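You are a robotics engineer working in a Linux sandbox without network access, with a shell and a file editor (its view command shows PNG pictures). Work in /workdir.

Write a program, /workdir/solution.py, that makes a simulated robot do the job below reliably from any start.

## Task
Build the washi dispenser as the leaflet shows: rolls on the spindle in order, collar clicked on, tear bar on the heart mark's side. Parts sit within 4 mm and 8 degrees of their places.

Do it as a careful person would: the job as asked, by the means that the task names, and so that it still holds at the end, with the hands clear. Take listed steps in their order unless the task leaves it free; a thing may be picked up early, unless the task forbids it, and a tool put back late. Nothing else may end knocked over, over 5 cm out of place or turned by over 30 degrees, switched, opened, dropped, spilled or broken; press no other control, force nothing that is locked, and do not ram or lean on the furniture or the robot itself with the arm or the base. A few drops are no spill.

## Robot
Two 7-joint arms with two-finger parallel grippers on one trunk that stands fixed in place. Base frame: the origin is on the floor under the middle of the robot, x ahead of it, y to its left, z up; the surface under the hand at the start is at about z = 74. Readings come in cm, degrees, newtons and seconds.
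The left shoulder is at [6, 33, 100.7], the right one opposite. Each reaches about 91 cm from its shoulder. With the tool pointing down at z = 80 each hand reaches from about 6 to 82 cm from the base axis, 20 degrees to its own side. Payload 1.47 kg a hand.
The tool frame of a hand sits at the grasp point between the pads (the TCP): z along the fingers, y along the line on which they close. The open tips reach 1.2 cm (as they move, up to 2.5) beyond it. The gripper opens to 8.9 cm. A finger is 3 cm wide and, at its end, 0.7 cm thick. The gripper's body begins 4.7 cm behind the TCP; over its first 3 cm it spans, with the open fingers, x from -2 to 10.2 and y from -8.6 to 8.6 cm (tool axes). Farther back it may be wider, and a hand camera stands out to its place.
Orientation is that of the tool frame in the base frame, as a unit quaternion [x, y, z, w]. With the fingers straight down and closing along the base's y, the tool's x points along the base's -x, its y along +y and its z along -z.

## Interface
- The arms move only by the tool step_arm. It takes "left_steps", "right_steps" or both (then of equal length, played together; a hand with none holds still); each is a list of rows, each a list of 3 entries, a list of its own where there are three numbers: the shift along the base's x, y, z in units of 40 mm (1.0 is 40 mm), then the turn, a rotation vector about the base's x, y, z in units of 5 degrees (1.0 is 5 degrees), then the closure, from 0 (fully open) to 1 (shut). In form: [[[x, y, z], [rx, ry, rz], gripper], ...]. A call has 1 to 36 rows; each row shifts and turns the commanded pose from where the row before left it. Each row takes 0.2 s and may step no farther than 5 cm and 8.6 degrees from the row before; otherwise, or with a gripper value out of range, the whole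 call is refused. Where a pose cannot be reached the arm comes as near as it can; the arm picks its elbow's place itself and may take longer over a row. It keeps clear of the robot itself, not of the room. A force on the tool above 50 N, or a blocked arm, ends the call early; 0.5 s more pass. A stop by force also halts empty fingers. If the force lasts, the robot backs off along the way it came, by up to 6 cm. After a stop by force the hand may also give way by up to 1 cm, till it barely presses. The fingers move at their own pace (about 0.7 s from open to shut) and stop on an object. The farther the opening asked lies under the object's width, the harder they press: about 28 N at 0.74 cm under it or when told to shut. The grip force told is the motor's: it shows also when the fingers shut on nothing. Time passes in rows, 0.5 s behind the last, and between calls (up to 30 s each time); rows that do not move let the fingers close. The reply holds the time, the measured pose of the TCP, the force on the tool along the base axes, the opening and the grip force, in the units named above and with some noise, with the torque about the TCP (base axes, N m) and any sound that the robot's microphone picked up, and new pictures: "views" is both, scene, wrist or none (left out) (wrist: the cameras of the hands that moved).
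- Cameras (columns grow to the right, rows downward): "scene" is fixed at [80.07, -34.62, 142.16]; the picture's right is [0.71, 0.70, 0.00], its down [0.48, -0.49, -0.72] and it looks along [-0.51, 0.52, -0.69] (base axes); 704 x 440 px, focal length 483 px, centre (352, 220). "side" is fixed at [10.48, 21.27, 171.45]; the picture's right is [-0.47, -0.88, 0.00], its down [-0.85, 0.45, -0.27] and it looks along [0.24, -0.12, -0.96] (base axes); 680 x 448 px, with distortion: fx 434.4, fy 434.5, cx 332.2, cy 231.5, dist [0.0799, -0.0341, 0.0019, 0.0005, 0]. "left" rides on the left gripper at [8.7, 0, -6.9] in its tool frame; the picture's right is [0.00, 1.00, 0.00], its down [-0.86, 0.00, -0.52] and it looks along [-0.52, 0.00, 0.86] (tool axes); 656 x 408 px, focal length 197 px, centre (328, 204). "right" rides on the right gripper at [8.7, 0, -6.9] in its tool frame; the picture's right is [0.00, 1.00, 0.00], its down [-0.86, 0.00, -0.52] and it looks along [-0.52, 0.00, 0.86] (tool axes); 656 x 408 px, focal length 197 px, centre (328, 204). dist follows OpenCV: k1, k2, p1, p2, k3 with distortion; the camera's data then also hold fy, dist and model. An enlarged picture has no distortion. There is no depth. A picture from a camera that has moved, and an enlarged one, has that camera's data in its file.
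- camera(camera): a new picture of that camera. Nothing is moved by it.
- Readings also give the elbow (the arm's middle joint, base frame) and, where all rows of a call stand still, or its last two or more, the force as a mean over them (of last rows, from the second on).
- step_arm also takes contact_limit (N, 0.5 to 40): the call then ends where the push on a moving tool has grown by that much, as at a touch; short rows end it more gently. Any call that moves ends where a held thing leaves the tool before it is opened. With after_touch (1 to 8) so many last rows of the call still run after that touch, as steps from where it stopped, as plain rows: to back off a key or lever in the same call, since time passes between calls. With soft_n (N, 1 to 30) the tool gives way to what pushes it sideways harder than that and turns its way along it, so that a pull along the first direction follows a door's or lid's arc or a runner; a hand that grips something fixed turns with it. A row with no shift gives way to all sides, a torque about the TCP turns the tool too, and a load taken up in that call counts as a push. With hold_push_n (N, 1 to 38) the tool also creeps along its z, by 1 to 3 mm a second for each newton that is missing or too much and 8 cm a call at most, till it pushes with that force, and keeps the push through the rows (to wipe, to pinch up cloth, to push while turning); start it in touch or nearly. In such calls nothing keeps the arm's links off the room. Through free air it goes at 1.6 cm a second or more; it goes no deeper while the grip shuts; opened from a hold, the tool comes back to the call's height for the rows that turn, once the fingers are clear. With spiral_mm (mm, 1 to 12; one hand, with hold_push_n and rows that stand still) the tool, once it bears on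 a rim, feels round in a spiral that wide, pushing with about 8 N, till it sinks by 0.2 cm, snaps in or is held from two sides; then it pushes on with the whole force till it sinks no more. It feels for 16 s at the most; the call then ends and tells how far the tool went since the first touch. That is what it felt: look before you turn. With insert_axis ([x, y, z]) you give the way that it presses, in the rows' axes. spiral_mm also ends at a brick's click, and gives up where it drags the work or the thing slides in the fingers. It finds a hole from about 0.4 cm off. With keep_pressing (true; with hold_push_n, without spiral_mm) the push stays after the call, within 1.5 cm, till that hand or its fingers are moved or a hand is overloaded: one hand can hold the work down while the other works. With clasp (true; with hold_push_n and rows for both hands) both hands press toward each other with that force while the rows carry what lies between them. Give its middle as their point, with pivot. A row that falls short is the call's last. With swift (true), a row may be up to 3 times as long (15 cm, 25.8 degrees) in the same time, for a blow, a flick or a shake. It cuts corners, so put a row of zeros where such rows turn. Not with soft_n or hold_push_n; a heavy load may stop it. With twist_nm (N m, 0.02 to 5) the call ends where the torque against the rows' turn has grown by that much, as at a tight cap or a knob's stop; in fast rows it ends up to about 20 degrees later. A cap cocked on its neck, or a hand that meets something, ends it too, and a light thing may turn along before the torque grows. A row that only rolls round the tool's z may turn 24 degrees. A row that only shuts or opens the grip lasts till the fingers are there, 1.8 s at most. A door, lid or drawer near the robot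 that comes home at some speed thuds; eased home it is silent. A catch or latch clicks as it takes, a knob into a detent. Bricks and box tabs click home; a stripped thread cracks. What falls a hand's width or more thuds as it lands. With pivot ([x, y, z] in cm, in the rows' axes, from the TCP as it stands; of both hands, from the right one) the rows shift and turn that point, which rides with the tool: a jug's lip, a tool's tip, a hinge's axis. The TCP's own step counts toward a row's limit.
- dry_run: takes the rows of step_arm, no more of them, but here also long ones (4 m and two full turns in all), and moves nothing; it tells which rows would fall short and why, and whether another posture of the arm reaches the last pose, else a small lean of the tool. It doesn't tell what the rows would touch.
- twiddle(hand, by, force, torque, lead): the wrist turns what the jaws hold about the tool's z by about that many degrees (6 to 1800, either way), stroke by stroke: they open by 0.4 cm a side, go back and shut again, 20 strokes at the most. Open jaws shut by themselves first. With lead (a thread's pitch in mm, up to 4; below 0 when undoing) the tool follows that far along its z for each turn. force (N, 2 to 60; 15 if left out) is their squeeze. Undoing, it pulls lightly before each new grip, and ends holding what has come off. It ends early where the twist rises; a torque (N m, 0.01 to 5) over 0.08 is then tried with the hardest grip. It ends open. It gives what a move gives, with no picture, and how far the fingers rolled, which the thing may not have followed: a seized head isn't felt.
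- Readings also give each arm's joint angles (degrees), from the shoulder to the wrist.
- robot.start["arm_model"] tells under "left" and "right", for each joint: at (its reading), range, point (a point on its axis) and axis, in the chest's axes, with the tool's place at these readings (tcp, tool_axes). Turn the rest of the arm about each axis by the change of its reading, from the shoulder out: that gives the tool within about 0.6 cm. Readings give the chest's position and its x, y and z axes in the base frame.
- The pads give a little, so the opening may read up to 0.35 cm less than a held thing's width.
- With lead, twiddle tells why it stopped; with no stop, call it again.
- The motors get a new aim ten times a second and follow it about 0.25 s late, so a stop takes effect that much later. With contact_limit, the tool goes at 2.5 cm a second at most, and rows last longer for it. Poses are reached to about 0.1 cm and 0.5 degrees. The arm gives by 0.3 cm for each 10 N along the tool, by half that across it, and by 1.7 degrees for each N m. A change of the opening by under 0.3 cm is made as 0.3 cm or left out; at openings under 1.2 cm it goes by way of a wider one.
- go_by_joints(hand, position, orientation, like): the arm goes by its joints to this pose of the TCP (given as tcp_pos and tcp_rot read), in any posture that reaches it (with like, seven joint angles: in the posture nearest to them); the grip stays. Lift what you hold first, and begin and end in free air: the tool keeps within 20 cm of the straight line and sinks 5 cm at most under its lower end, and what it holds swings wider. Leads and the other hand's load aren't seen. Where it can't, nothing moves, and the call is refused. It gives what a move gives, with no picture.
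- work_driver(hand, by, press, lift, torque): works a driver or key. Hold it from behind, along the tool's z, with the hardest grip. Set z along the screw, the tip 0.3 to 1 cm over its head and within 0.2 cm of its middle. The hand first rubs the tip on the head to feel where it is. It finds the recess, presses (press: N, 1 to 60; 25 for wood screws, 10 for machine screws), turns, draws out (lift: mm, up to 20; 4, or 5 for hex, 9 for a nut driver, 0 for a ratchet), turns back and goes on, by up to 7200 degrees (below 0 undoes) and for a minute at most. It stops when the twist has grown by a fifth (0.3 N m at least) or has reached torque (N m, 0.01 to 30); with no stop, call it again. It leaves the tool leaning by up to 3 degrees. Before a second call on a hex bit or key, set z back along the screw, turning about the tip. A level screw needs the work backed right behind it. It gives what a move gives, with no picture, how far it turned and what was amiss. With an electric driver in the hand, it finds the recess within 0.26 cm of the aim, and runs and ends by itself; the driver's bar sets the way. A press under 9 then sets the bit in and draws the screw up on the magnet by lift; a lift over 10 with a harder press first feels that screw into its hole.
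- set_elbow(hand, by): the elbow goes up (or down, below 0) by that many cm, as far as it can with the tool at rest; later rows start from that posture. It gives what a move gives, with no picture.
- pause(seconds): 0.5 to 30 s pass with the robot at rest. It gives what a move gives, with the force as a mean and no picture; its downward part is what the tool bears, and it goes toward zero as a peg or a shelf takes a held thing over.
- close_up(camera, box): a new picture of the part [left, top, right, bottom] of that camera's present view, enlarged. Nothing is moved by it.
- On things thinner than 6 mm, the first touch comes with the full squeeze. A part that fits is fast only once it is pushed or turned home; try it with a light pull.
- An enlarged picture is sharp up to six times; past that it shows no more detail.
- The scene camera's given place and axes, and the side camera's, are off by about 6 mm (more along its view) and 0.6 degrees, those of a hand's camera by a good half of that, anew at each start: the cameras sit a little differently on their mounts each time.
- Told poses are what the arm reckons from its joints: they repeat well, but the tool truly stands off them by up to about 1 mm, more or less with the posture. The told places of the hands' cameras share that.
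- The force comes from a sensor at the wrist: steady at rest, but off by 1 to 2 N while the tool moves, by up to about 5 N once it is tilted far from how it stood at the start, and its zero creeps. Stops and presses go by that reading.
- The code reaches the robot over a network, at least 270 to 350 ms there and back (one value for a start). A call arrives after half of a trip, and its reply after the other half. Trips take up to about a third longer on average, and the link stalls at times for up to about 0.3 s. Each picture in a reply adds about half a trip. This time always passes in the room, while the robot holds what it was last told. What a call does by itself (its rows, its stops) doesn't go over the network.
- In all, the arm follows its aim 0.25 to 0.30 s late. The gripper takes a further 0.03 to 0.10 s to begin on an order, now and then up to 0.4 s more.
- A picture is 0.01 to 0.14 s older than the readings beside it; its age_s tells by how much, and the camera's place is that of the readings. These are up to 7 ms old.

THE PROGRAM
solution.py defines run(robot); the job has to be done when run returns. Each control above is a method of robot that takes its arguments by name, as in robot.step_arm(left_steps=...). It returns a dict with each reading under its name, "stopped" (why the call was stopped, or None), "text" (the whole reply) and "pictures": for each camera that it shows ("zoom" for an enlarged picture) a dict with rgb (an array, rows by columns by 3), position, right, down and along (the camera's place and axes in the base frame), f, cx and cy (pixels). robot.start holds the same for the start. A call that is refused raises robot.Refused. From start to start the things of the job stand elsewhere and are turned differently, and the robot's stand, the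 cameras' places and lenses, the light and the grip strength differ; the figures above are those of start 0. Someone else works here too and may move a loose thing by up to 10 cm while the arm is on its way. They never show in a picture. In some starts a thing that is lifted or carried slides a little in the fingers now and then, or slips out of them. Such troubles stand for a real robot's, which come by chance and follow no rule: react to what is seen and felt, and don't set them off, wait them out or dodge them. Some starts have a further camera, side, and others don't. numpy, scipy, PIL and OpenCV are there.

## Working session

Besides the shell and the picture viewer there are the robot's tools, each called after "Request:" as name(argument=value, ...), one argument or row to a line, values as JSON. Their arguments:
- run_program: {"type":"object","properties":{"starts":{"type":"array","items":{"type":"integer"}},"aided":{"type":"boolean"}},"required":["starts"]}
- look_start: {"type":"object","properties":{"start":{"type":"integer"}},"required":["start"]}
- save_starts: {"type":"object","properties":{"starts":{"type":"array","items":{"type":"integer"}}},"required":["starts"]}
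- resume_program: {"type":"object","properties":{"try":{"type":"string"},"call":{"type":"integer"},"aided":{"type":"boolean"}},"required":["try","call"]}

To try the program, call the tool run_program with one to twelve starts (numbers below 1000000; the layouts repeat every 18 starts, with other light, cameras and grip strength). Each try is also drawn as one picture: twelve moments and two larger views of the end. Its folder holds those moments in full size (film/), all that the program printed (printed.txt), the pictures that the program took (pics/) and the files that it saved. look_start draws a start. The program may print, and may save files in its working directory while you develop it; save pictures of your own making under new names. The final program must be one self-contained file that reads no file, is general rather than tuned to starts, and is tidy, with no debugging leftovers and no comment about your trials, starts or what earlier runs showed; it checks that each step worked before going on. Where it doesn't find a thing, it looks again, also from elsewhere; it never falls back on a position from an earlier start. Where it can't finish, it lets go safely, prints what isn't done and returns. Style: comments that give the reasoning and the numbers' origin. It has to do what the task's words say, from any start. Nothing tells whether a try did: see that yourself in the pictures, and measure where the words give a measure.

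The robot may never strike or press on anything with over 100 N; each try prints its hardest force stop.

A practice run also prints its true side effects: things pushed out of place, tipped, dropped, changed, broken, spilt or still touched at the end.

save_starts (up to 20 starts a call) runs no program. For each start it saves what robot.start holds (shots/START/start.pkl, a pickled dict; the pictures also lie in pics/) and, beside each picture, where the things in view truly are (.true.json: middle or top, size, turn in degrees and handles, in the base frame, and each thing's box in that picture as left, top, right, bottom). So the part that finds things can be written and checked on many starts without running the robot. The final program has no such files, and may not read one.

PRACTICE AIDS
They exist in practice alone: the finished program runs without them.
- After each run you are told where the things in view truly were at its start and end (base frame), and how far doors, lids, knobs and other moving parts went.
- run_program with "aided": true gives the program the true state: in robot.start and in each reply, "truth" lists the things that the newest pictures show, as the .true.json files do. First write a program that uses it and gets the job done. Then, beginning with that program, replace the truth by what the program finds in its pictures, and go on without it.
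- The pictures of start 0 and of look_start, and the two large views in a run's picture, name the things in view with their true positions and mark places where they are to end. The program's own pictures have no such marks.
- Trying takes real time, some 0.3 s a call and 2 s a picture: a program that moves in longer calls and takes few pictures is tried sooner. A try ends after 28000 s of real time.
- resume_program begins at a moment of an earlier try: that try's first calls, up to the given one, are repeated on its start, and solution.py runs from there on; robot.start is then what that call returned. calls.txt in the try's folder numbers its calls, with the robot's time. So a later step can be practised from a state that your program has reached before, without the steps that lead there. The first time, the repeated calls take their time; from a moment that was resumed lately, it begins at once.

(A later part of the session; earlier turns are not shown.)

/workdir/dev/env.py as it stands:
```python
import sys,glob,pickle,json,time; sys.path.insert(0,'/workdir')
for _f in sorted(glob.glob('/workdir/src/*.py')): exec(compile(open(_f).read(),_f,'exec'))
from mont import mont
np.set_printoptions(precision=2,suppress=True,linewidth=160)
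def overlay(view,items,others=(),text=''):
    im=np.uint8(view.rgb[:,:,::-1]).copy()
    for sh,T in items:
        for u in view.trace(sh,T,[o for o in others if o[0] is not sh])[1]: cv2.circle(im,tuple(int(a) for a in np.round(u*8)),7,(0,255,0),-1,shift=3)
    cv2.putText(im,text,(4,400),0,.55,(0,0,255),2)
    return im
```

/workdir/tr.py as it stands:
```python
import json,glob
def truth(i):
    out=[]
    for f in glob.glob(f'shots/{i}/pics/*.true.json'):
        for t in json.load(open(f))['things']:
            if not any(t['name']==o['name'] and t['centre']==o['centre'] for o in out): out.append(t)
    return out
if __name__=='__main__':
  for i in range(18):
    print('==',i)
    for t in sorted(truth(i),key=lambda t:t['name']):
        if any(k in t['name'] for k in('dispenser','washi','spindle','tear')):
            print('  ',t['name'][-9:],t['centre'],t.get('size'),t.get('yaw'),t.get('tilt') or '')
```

View /workdir/v/a.png

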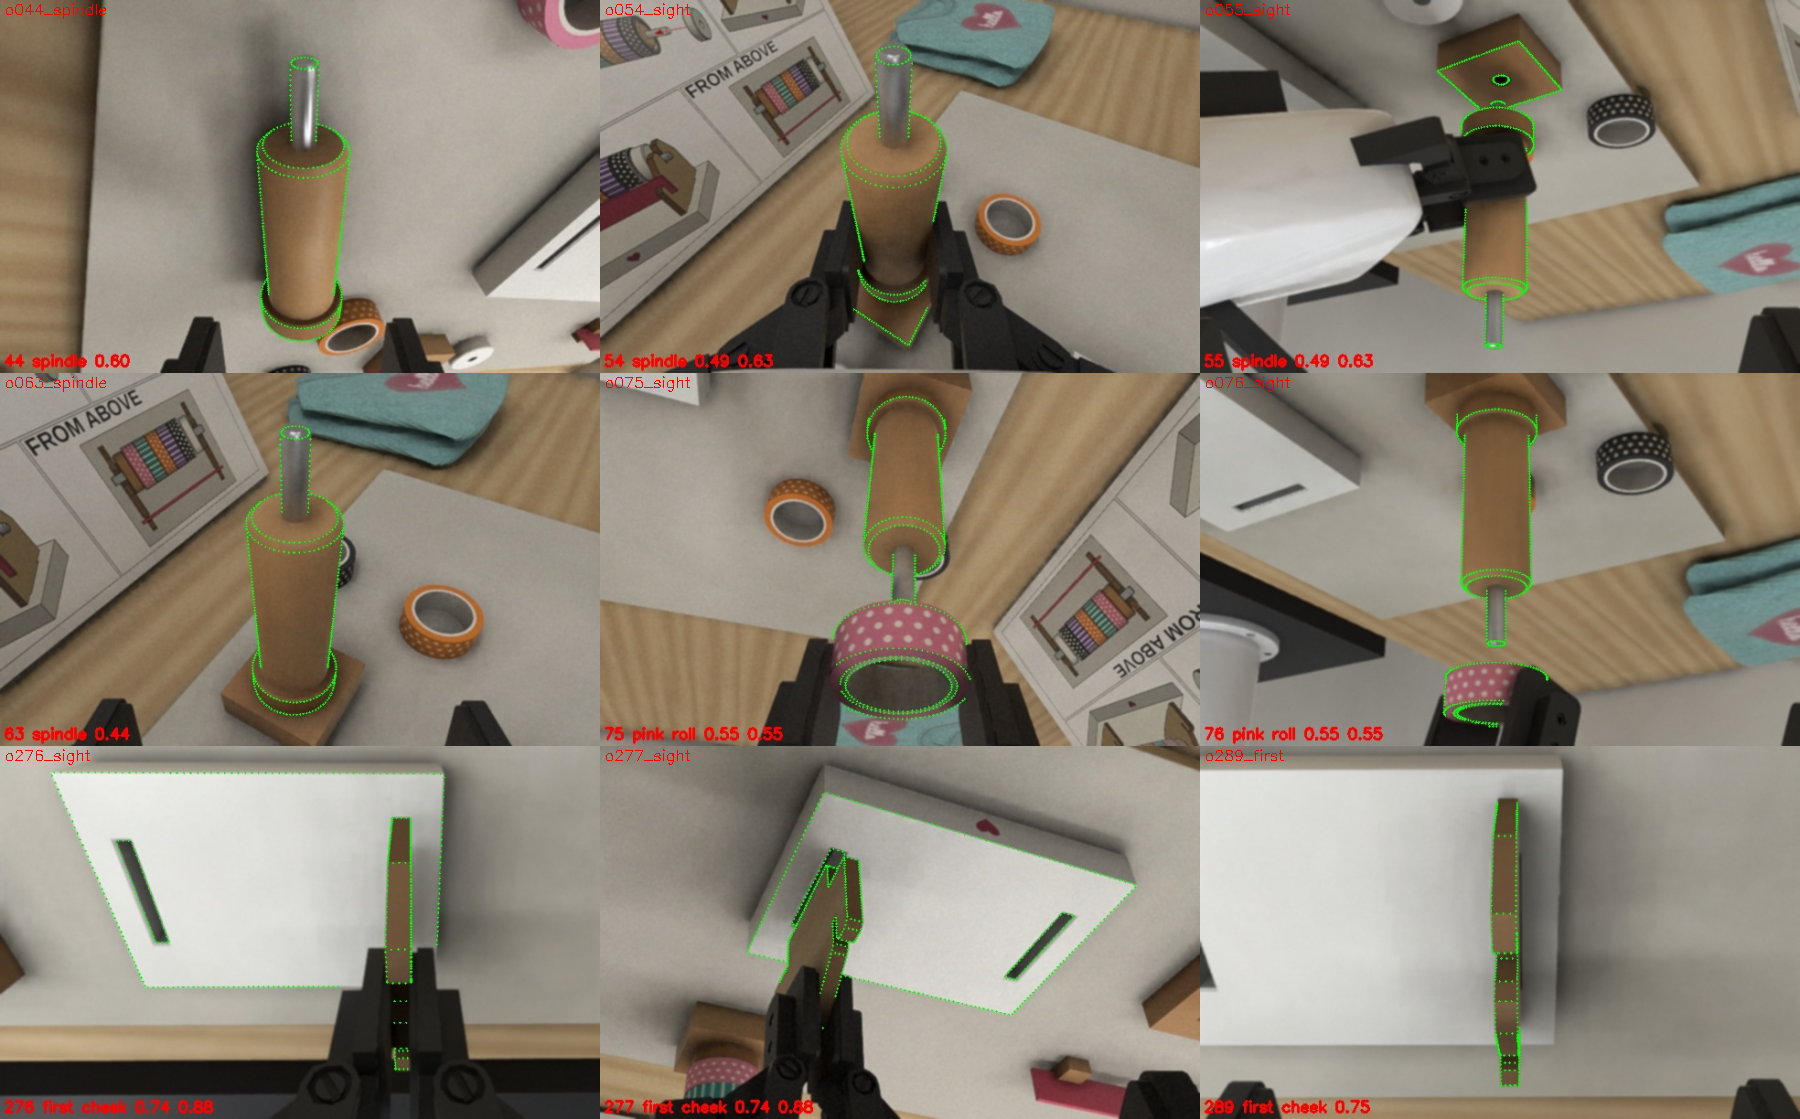

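```bash
cd /workdir; awk '/PLAN first/,/END/' runs/010_start13/log.txt | grep -v TEXT | grep -v swing | sed 's/stopped in row \([0-9]*\).*/STOP \1/' | cut -c1-150 | sed -n '1,8p;13,18p;22,28p;38,46p'; tail -1 runs/010_start13/log.txt; cat dev/fake.py dev/t11.py
```

```text
[529s #265] PLAN first cheek left [ 36. -11.  -0. 145.   0.  46. -54.] w 0.6 G [0.   0.   4.69] [ 0.  0. -1.] open 2.4 0.1s
[534s #267]   open left 2.4 -> 2.36 0.1 F [0.1, 0.1, 0.0]
[534s #268] examine first cheek 0.74 289 [36.2  11.55 76.68] [-0.   -0.01  1.  ] d [0.39 0.56]
[537s #269]   line left [36.19 11.45 84.94] err [0.04 0.05 0.07] [-0.24  0.01  0.22] F [0.2, 0.1, -0.2] w 2.36 
[539s #270]   line left [36.19 11.48 81.44] err [ 0.03 -0.05  0.09] [-0.24  0.01  0.14] F [0.2, 0.1, -0.2] w 2.36 
[541s #271]   open left -0.4 -> 0.6 27.0 F [0.0, 0.1, -0.1]
[543s #272]   line left [36.21 11.43 84.05] err [ 0.05 -0.01  0.07] [-0.08 -0.08 -0.  ] F [0.1, 0.1, -0.3] w 0.6 
[545s #273]   line left [36.21 11.43 88.05] err [ 0.02 -0.03  0.05] [0. 0. 0.] F [0.1, 0.4, -0.3] w 0.6 
[574s #284]   line left [ 34.31 -13.71  81.96] err [0.04 0.02 0.73] [ 0.47 -0.   -0.28] F [0.0, 1.2, 0.8] w 0.6 STOP 13
[574s #284] LOWER first cheek True height 0.0 off [ 0.05 -0.09 -0.05]
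[575s #285]   open left 1.4 -> 1.4 0.0 F [0.3, -0.1, -0.1]
[577s #286]   line left [ 34.48 -13.71  85.69] err [-0.09  0.05  0.05] [-0.11  0.    0.  ] F [0.1, 0.0, -0.2] w 1.4 
[578s #287]   line left [ 34.56 -13.72  87.69] err [-0.04  0.02  0.02] [-0.11  0.    0.  ] F [0.1, 0.1, -0.2] w 1.4 
[580s #288]   open left 8.9 -> 8.84 0.1 F [0.3, -0.1, -0.1]
[591s #294] examine second cheek 0.59 291 [30.19 11.7  76.96] [-0.   -0.06  1.  ] d [0.53 3.49]
[593s #295]   line right [30.18 11.1  84.93] err [-0.03 -0.02 -0.04] [ 0.12  0.08 -0.08] F [0.2, 0.6, 0.1] w 2.36 
[596s #296]   line right [30.19 11.32 81.43] err [-0.02 -0.05 -0.1 ] [ 0.12  0.08 -0.08] F [0.3, 0.1, 0.1] w 2.36 
[597s #297]   open right -0.4 -> 0.6 27.8 F [2.1, -0.2, 0.0]
[600s #298]   line right [30.19 11.29 83.84] err [-0.06  0.03 -0.08] [0.08 0.24 0.09] F [0.1, -0.2, -0.3] w 0.6 
[601s #299]   line right [30.19 11.29 87.84] err [-0.05  0.01 -0.1 ] [0.08 0.24 0.09] F [-0.2, -0.1, -0.6] w 0.6 
[608s #303] sight second cheek 2 0.75 405 [ 0.09 -0.06 -0.02  0.04 -3.3  -0.1 ] | host 0.78 914 [-0.02 -0.21  0.04 -0.12  0.13 -0.1 ] | obs [array([-0
[623s #311] PLAN spindle right [ 48.  28.  -1. 103. -37.  80. -42.] w 4.2 G [ 1.13 -0.    0.28] [-0.71  0.   -0.71] open 6.0 8.8s
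[641s #315]   open right 6.0 -> 6.0 0.0 F [0.1, 1.3, -0.2]
[641s #316] examine spindle 0.59 340 [ 49.08 -13.54  81.99] [ 0.01 -0.01  1.  ] d [0.13 0.8 ]
[644s #317]   line right [ 48.16 -10.09  84.79] err [ 0.   -0.04  0.05] [-0.22 -0.08  0.03] F [-0.2, 1.7, -0.2] w 6.0 
[646s #318]   line right [ 48.79 -12.45  82.29] err [ 0.   -0.08  0.03] [-0.22 -0.08  0.03] F [0.5, 1.7, 0.4] w 6.0 
[648s #319]   open right 3.2 -> 4.16 25.1 F [0.1, 1.7, 0.4]
[650s #320]   line right [ 48.77 -12.49  84.84] err [ 0.07 -0.05  0.09] [0.09 0.12 0.04] F [-0.2, 1.4, -0.8] w 4.16 
[652s #321]   line right [ 48.77 -12.49  88.84] err [ 0.1  -0.08  0.02] [0.09 0.12 0.04] F [0.1, 1.4, -0.4] w 4.16 
[662s #327] sight spindle 2 0.17 462 [ 0.05 -0.02  0.17 -0.    0.75 -0.  ] | host 0.73 786 [ 0.05  0.1  -0.16 -0.11  0.13  0.07] | obs [array([ 0.04, 
[686s #341] END real 1151
# kinematic stand-in for the robot, to check planning offline
class Fake:
    class Refused(Exception): pass
    def __init__(s,i):
        s.start=pickle.load(open(f'/workdir/shots/{i}/start.pkl','rb')); s.r=dict(s.start)
        s.k={h:Kinematics(s.start['arm_model'][h],pose(s.start['chest position'])) for h in('left','right')}; s.n=0
    def set(s,h,q):
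        T=s.k[h].forward(q)[0]; s.r=dict(s.r)
        s.r[h+'_joint angles']=list(np.degrees(q)); s.r[h+'_tcp_pos']=T[:3,3]; s.r[h+'_tcp_rot']=Rotation.from_matrix(T[:3,:3]).as_quat(); s.r['stopped']=None
        return s.r
    def go_by_joints(s,hand,position,orientation,like):
        s.n+=1
        if VERB: print('   go',hand,np.array(position),np.round(like))
        return s.set(hand,np.radians(like))
VERB=True
# offline planning check with true poses
exec(open('/workdir/dev/env.py').read()); exec(open('/workdir/dev/fake.py').read()); VERB=False
from tr import truth
def setup(i):
    j=Job(Fake(i)); j.find_board(); tr=truth(i)
    b=[t for t in tr if t['name']=='dispenser kit board'][0]['centre']
    j.set_board(pose([b[0],b[1],75])); j.base.pose=pose([b[0]-5,b[1],77])
    for p in j.cheeks+[j.bar]: p.pose=p.hints[0]
    def disc_pose(t):
        c=np.array(t['centre']); R=np.eye(3)
        if t['tilt']>8:
            d=c[:2]-b[:2]; out=np.r_[np.sign(d)*(np.abs(d)>[14.9,27.9]),0]
            R=turn(t['tilt']*unit(np.cross(Z,out)))
        else: c[2]=round(c[2]-t['size'][2]/2)+t['size'][2]/2
        return pose(c,R)
    for p,t in zip(j.rolls,[t for t in tr if t['name']=='washi roll']): p.pose=disc_pose(t)
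    j.collar.pose=disc_pose([t for t in tr if t['name']=='spindle collar'][0])
    t=[t for t in tr if t['name']=='roll spindle'][0]
    j.spindle.pose=pose(t['centre'],turn((t['yaw']-90)*Z)@turn(t['tilt']*Y)) if SIGN else None
    for a in j.arms: a.read(j.robot.set(a.side,a.rest)); a.aim=a.tool
    j.find_heart=lambda:None
    return j
SIGN=1
if __name__=='__main__':
  for i in map(int,sys.argv[1:]):
    j=setup(i); print('==',i,j.spindle.pose[:3,3],j.spindle.pose[:3,2])
    for joint in j.joints():
        p=joint.part
        if p.pose is None: print('  no',p.name); continue
        t=time.time()
        try:
            arm,q,g,S,op=j.plan_pick(joint); p.pose=p.pose@S; T=p.pose@g.tool
            j.travel(arm,q); arm.width=g.width; 
            q1=arm.kin.solve(shifted(T,6.5*Z),q,0)[0]; arm.read(j.robot.set(arm.side,q1)); arm.width=g.width
            arm.take(p,inv(g.tool)); j.robot.r[arm.side+'_gripper_width']=g.width
            c,q2,T2,h=j.plan_place(arm,joint,arm.hold,arm.width); j.travel(arm,q2)
            ob=j.post_observer(arm,joint,(arm.tool,T2,backed(T2,5)))
            e=carry(ob[0].tool,CAMERA_AT)-joint.pose[:3,3] if ob else None
            print(f'  {p.name:12s}',arm.side[0],'w',g.width,'pitch',round(angle(g.tool[:3,2],-Z)),'tilt',round(angle(T[:3,2],-Z)),round(angle(T2[:3,2],-Z)),'op',round(op-g.width,1),'h',round(h,1),'cost',round(c,1),'az',round(heading(carry(arm.tool,CAMERA_AT)-joint.pose[:3,3])),(round(heading(e)),round(90-angle(e,Z))) if ob else 'NO OBS',f'{time.time()-t:.1f}s')
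            arm.load=None; j.robot.r[arm.side+'_gripper_width']=8.87; arm.width=8.87
        except Trouble as x:
            print('  TROUBLE',p.name,x)
            for a in j.arms: a.load=None; j.robot.r[a.side+'_gripper_width']=8.87; a.read(j.robot.set(a.side,a.rest))
        p.pose=joint.pose
        if joint.host is not j.stand: joint.host.shape=joint.host.shape.joined(p.shape,joint.place); p.pose=None
```

```bash
cd /workdir; python - <<'E'
import collections
t0=0;d=collections.defaultdict(list)
for l in open('runs/010_start13/calls.txt'):
    p=l.split()
    try: t=float(p[1])
    except: print(l); continue
    d[p[3]].append(t-t0); t0=t
for k,v in d.items(): print(k,len(v),round(sum(v)),round(sum(v)/len(v),1))
E
grep -v TEXT runs/010_start13/log.txt | sed -n '1,50p' | cut -c1-130; ls -la --time-style=full-iso runs/008*/printed.txt runs/007*/printed.txt| awk '{print $7,$9}'; for d in runs/008*; do tail -1 $d/calls.txt; done
```

```text
go_by_joints 96 308 3.2
close_up 94 53 0.6
step_arm 151 328 2.2
[7s #1]   swing left [33.13 -7.32 96.97] [ 47.   2.   9. 114.  -1.  63.  37.] dq 9.5
[10s #3]   swing left [36.6  -4.53 96.63] [ 41.   1.   4. 117.  16.  60.  92.] dq 4.5
[16s #5]   swing left [33.98 -7.72 96.98] [  41.    3.   16.  114.   -4.   61. -132.] dq 16.0
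[18s #7]   swing left [29.27 -8.73 94.39] [  43.    3.   18.  118.   -2.   59. -107.] dq 18.1
[22s #9]   swing left [34.42 -8.21 96.99] [ 52.   8.   5. 106.  -3.  69. -37.] dq 5.0
[22s #10] CAL left [ 0.27  0.11 -0.45] [-0.05  0.42  0.03] [34.19 -7.95 77.  ]
[25s #11]   swing left [ 27.97  41.26 108.76] [-19. -48.  -1. 135.  -1.  92. -20.] dq 1.0
[29s #12]   swing right [32.74 -7.93 97.  ] [ 42. -21.   2. 137.  -0.  63.  43.] dq 1.5
[32s #14]   swing right [36.43 -4.86 96.66] [ 45.   1.  -1. 114.  -2.  78. -10.] dq 1.2
[35s #16]   swing right [33.98 -7.66 97.05] [ 45. -18.  -0. 134.  -4.  64. -84.] dq 0.4
[38s #18]   swing right [30.35 -8.61 96.69] [  50.  -33.    0.  150.  -11.   53. -134.] dq 0.8
[44s #20]   swing right [34.37 -8.24 97.03] [ 35. -18.   4. 135.   6.  63.  91.] dq 3.9
[44s #21] CAL right [-0.03  0.28 -0.77] [ 0.18 -0.19 -0.53] [34.07 -8.08 77.  ]
[46s #22]   swing right [ 38.88  -7.2  108.37] [ 42. -12.   2. 112. -11.  81.  91.] dq 2.3
[49s #24]   swing right [ 38.4   -7.45 108.44] [ 42. -13.   3. 112. -11.  81.  91.] dq 2.4
[49s #25] examine first cheek 0.61 319 [35.88 11.32 76.83] [ 0.01 -0.    1.  ] d [0.13 0.34]
[49s #26] examine second cheek 0.66 319 [29.9  11.27 76.88] [ 0. -0.  1.] d [0.18 0.26]
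[49s #27] examine tear bar 0.74 276 [45.39 11.16 76.17] [ 0.01 -0.01  1.  ] d [0.38 0.63]
[49s #32] examine pink roll 0.84 284 [ 52.55 -22.48  75.73] [ 0.01 -0.    1.  ] d [1.06 0.42]
[49s #32] colour black [0.29 0.29 0.31] [191.9  185.73 175.  ]
[49s #33] examine pink roll 0.88 283 [ 44.46 -21.53  75.74] [ 0.01 -0.01  1.  ] d [1.03 0.5 ]
[49s #33] colour orange [0.95 0.6  0.3 ] [193.86 185.46 173.81]
[49s #34] examine pink roll 0.85 288 [24.21  4.14 75.88] [ 0. -0.  1.] d [0.15 0.18]
[49s #34] colour purple [0.53 0.43 0.75] [179.9  173.89 169.12]
[49s #35] examine pink roll 0.85 288 [ 25.28 -23.65  75.83] [ 0.   -0.01  1.  ] d [1.2  0.44]
[49s #35] colour pink [0.94 0.59 0.72] [179.61 170.44 161.78]
[49s #36] examine teal roll 0.35 252 [48.77 -6.66 74.46] [-0.14 -0.18  0.97] d [ 0.36 13.33]
[49s #37] examine teal roll 0.74 288 [ 23.58 -12.81  75.66] [-0.5  -0.01  0.87] d [0.34 3.97]
[49s #37] colour teal [0.24 0.64 0.65] [157.28 159.57 150.99]
[49s #38] examine collar 0.75 228 [48.68 -6.7  75.48] [ 0.   -0.01  1.  ] d [0.92 0.61]
[49s #39] examine spindle 0.21 343 [22.59 14.56 76.99] [-0.06  0.99 -0.08] d [0.62 2.61]
[49s #40] examine spindle 0.22 336 [22.46 16.8  76.79] [-0.07  0.99 -0.12] d [0.41 3.82]
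[49s #41] examine spindle 0.49 365 [ 36.12 -28.86  76.24] [-0.92 -0.39 -0.05] d [0.27 2.11]
[49s #41] PLAN spindle right [ -3. -26.  -3. 170.  47.  31. 114.] w 3.04 G [ 1.74 -0.   -1.51] [-0.94  0.   -0.34] open 4.84 2.2s
[71s #42]   swing right [ 36.11 -30.77  83.83] [ -4. -26.  -2. 170.  48.  32. 114.] dq 1.1
[73s #43]   open right 4.84 -> 4.88 0.0 F [0.0, 0.3, -0.5]
[73s #44] examine spindle 0.6 362 [ 36.28 -28.57  76.52] [-0.92 -0.38 -0.06] d [0.22 0.84]
[76s #45]   line right [ 36.58 -29.94  81.61] err [ 0.08 -0.09 -0.04] [-0.28 -0.13  0.11] F [0.1, -0.5, -0.3] w 4.88 
[78s #46]   line right [ 37.54 -28.62  78.52] err [-0.02 -0.   -0.07] [-0.28 -0.13  0.11] F [-0.5, -0.2, -0.8] w 4.88 
[80s #47]   open right 2.04 -> 3.0 25.4 F [-0.2, -0.3, -0.1]
[82s #48]   line right [ 37.52 -28.63  80.96] err [-0.02  0.02 -0.09] [-0.42 -0.19 -0.1 ] F [-0.3, -0.2, -1.5] w 3.0 
[84s #49]   line right [ 37.52 -28.63  84.96] err [ 0.02 -0.03 -0.11] [-0.33 -0.19  0.03] F [0.4, -0.3, -1.3] w 3.0 
[86s #50]   swing right [ 37.58 -28.68  89.98] [ -6. -36.   4. 166.  40.  41. 128.] dq 1.0
[88s #51]   swing right [ 48.13 -12.04  90.03] [ 55.  26.  -2. 113. -60.  88. 142.] dq 0.3
[90s #52]   swing right [ 48.17 -12.01  83.53] [ 55.  34.  -2. 112. -60.  84. 148.] dq 0.3
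[94s #53]   swing left [58.35  2.75 96.53] [16. 32.  3. 78. 32. 80. 69.] dq 1.0
[94s #55] sight spindle 2 0.49 613 [-0.34  0.13  0.23 -0.22  0.75 -0.57] | host 0.63 180 [ 0.14 -0.2  -0.18 -0.21  0.43  0.34] | o
[97s #56]   line right [ 48.37 -12.09  82.96] err [-0.   -0.03 -0.11] [-0.26  0.14  0.03] F [-0.2, 2.2, -2.1] w 3.0 
[98s #57]   line right [ 48.38 -12.06  82.36] err [-0.06 -0.   -0.12] [-0.26  0.14  0.03] F [0.1, 2.0, -2.1] w 3.0 
[101s #58]   line right [ 48.43 -12.08  80.25] err [-0.11 -0.02  0.43] [-0.2   0.11 -0.05] F [-0.4, 2.1, -0.7] w 3.0 stopped in ro
19:28:41.152073430 runs/007_start1/printed.txt
19:28:36.084073216 runs/007_start4/printed.txt
19:31:53.656081549 runs/008_start117/printed.txt
19:30:43.588078594 runs/008_start138/printed.txt
19:32:00.544081840 runs/008_start161/printed.txt
19:31:39.088080935 runs/008_start18/printed.txt
19:31:13.644079862 runs/008_start38/printed.txt
19:31:14.324079891 runs/008_start57/printed.txt
19:31:12.420079810 runs/008_start78/printed.txt
19:32:03.040081945 runs/008_start98/printed.txt
34 66.9 s close_up
15 30.9 s close_up
32 65.2 s close_up
17 37.1 s close_up
32 63.0 s close_up
31 61.7 s close_up
32 66.2 s close_up
35 66.6 s close_up
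```

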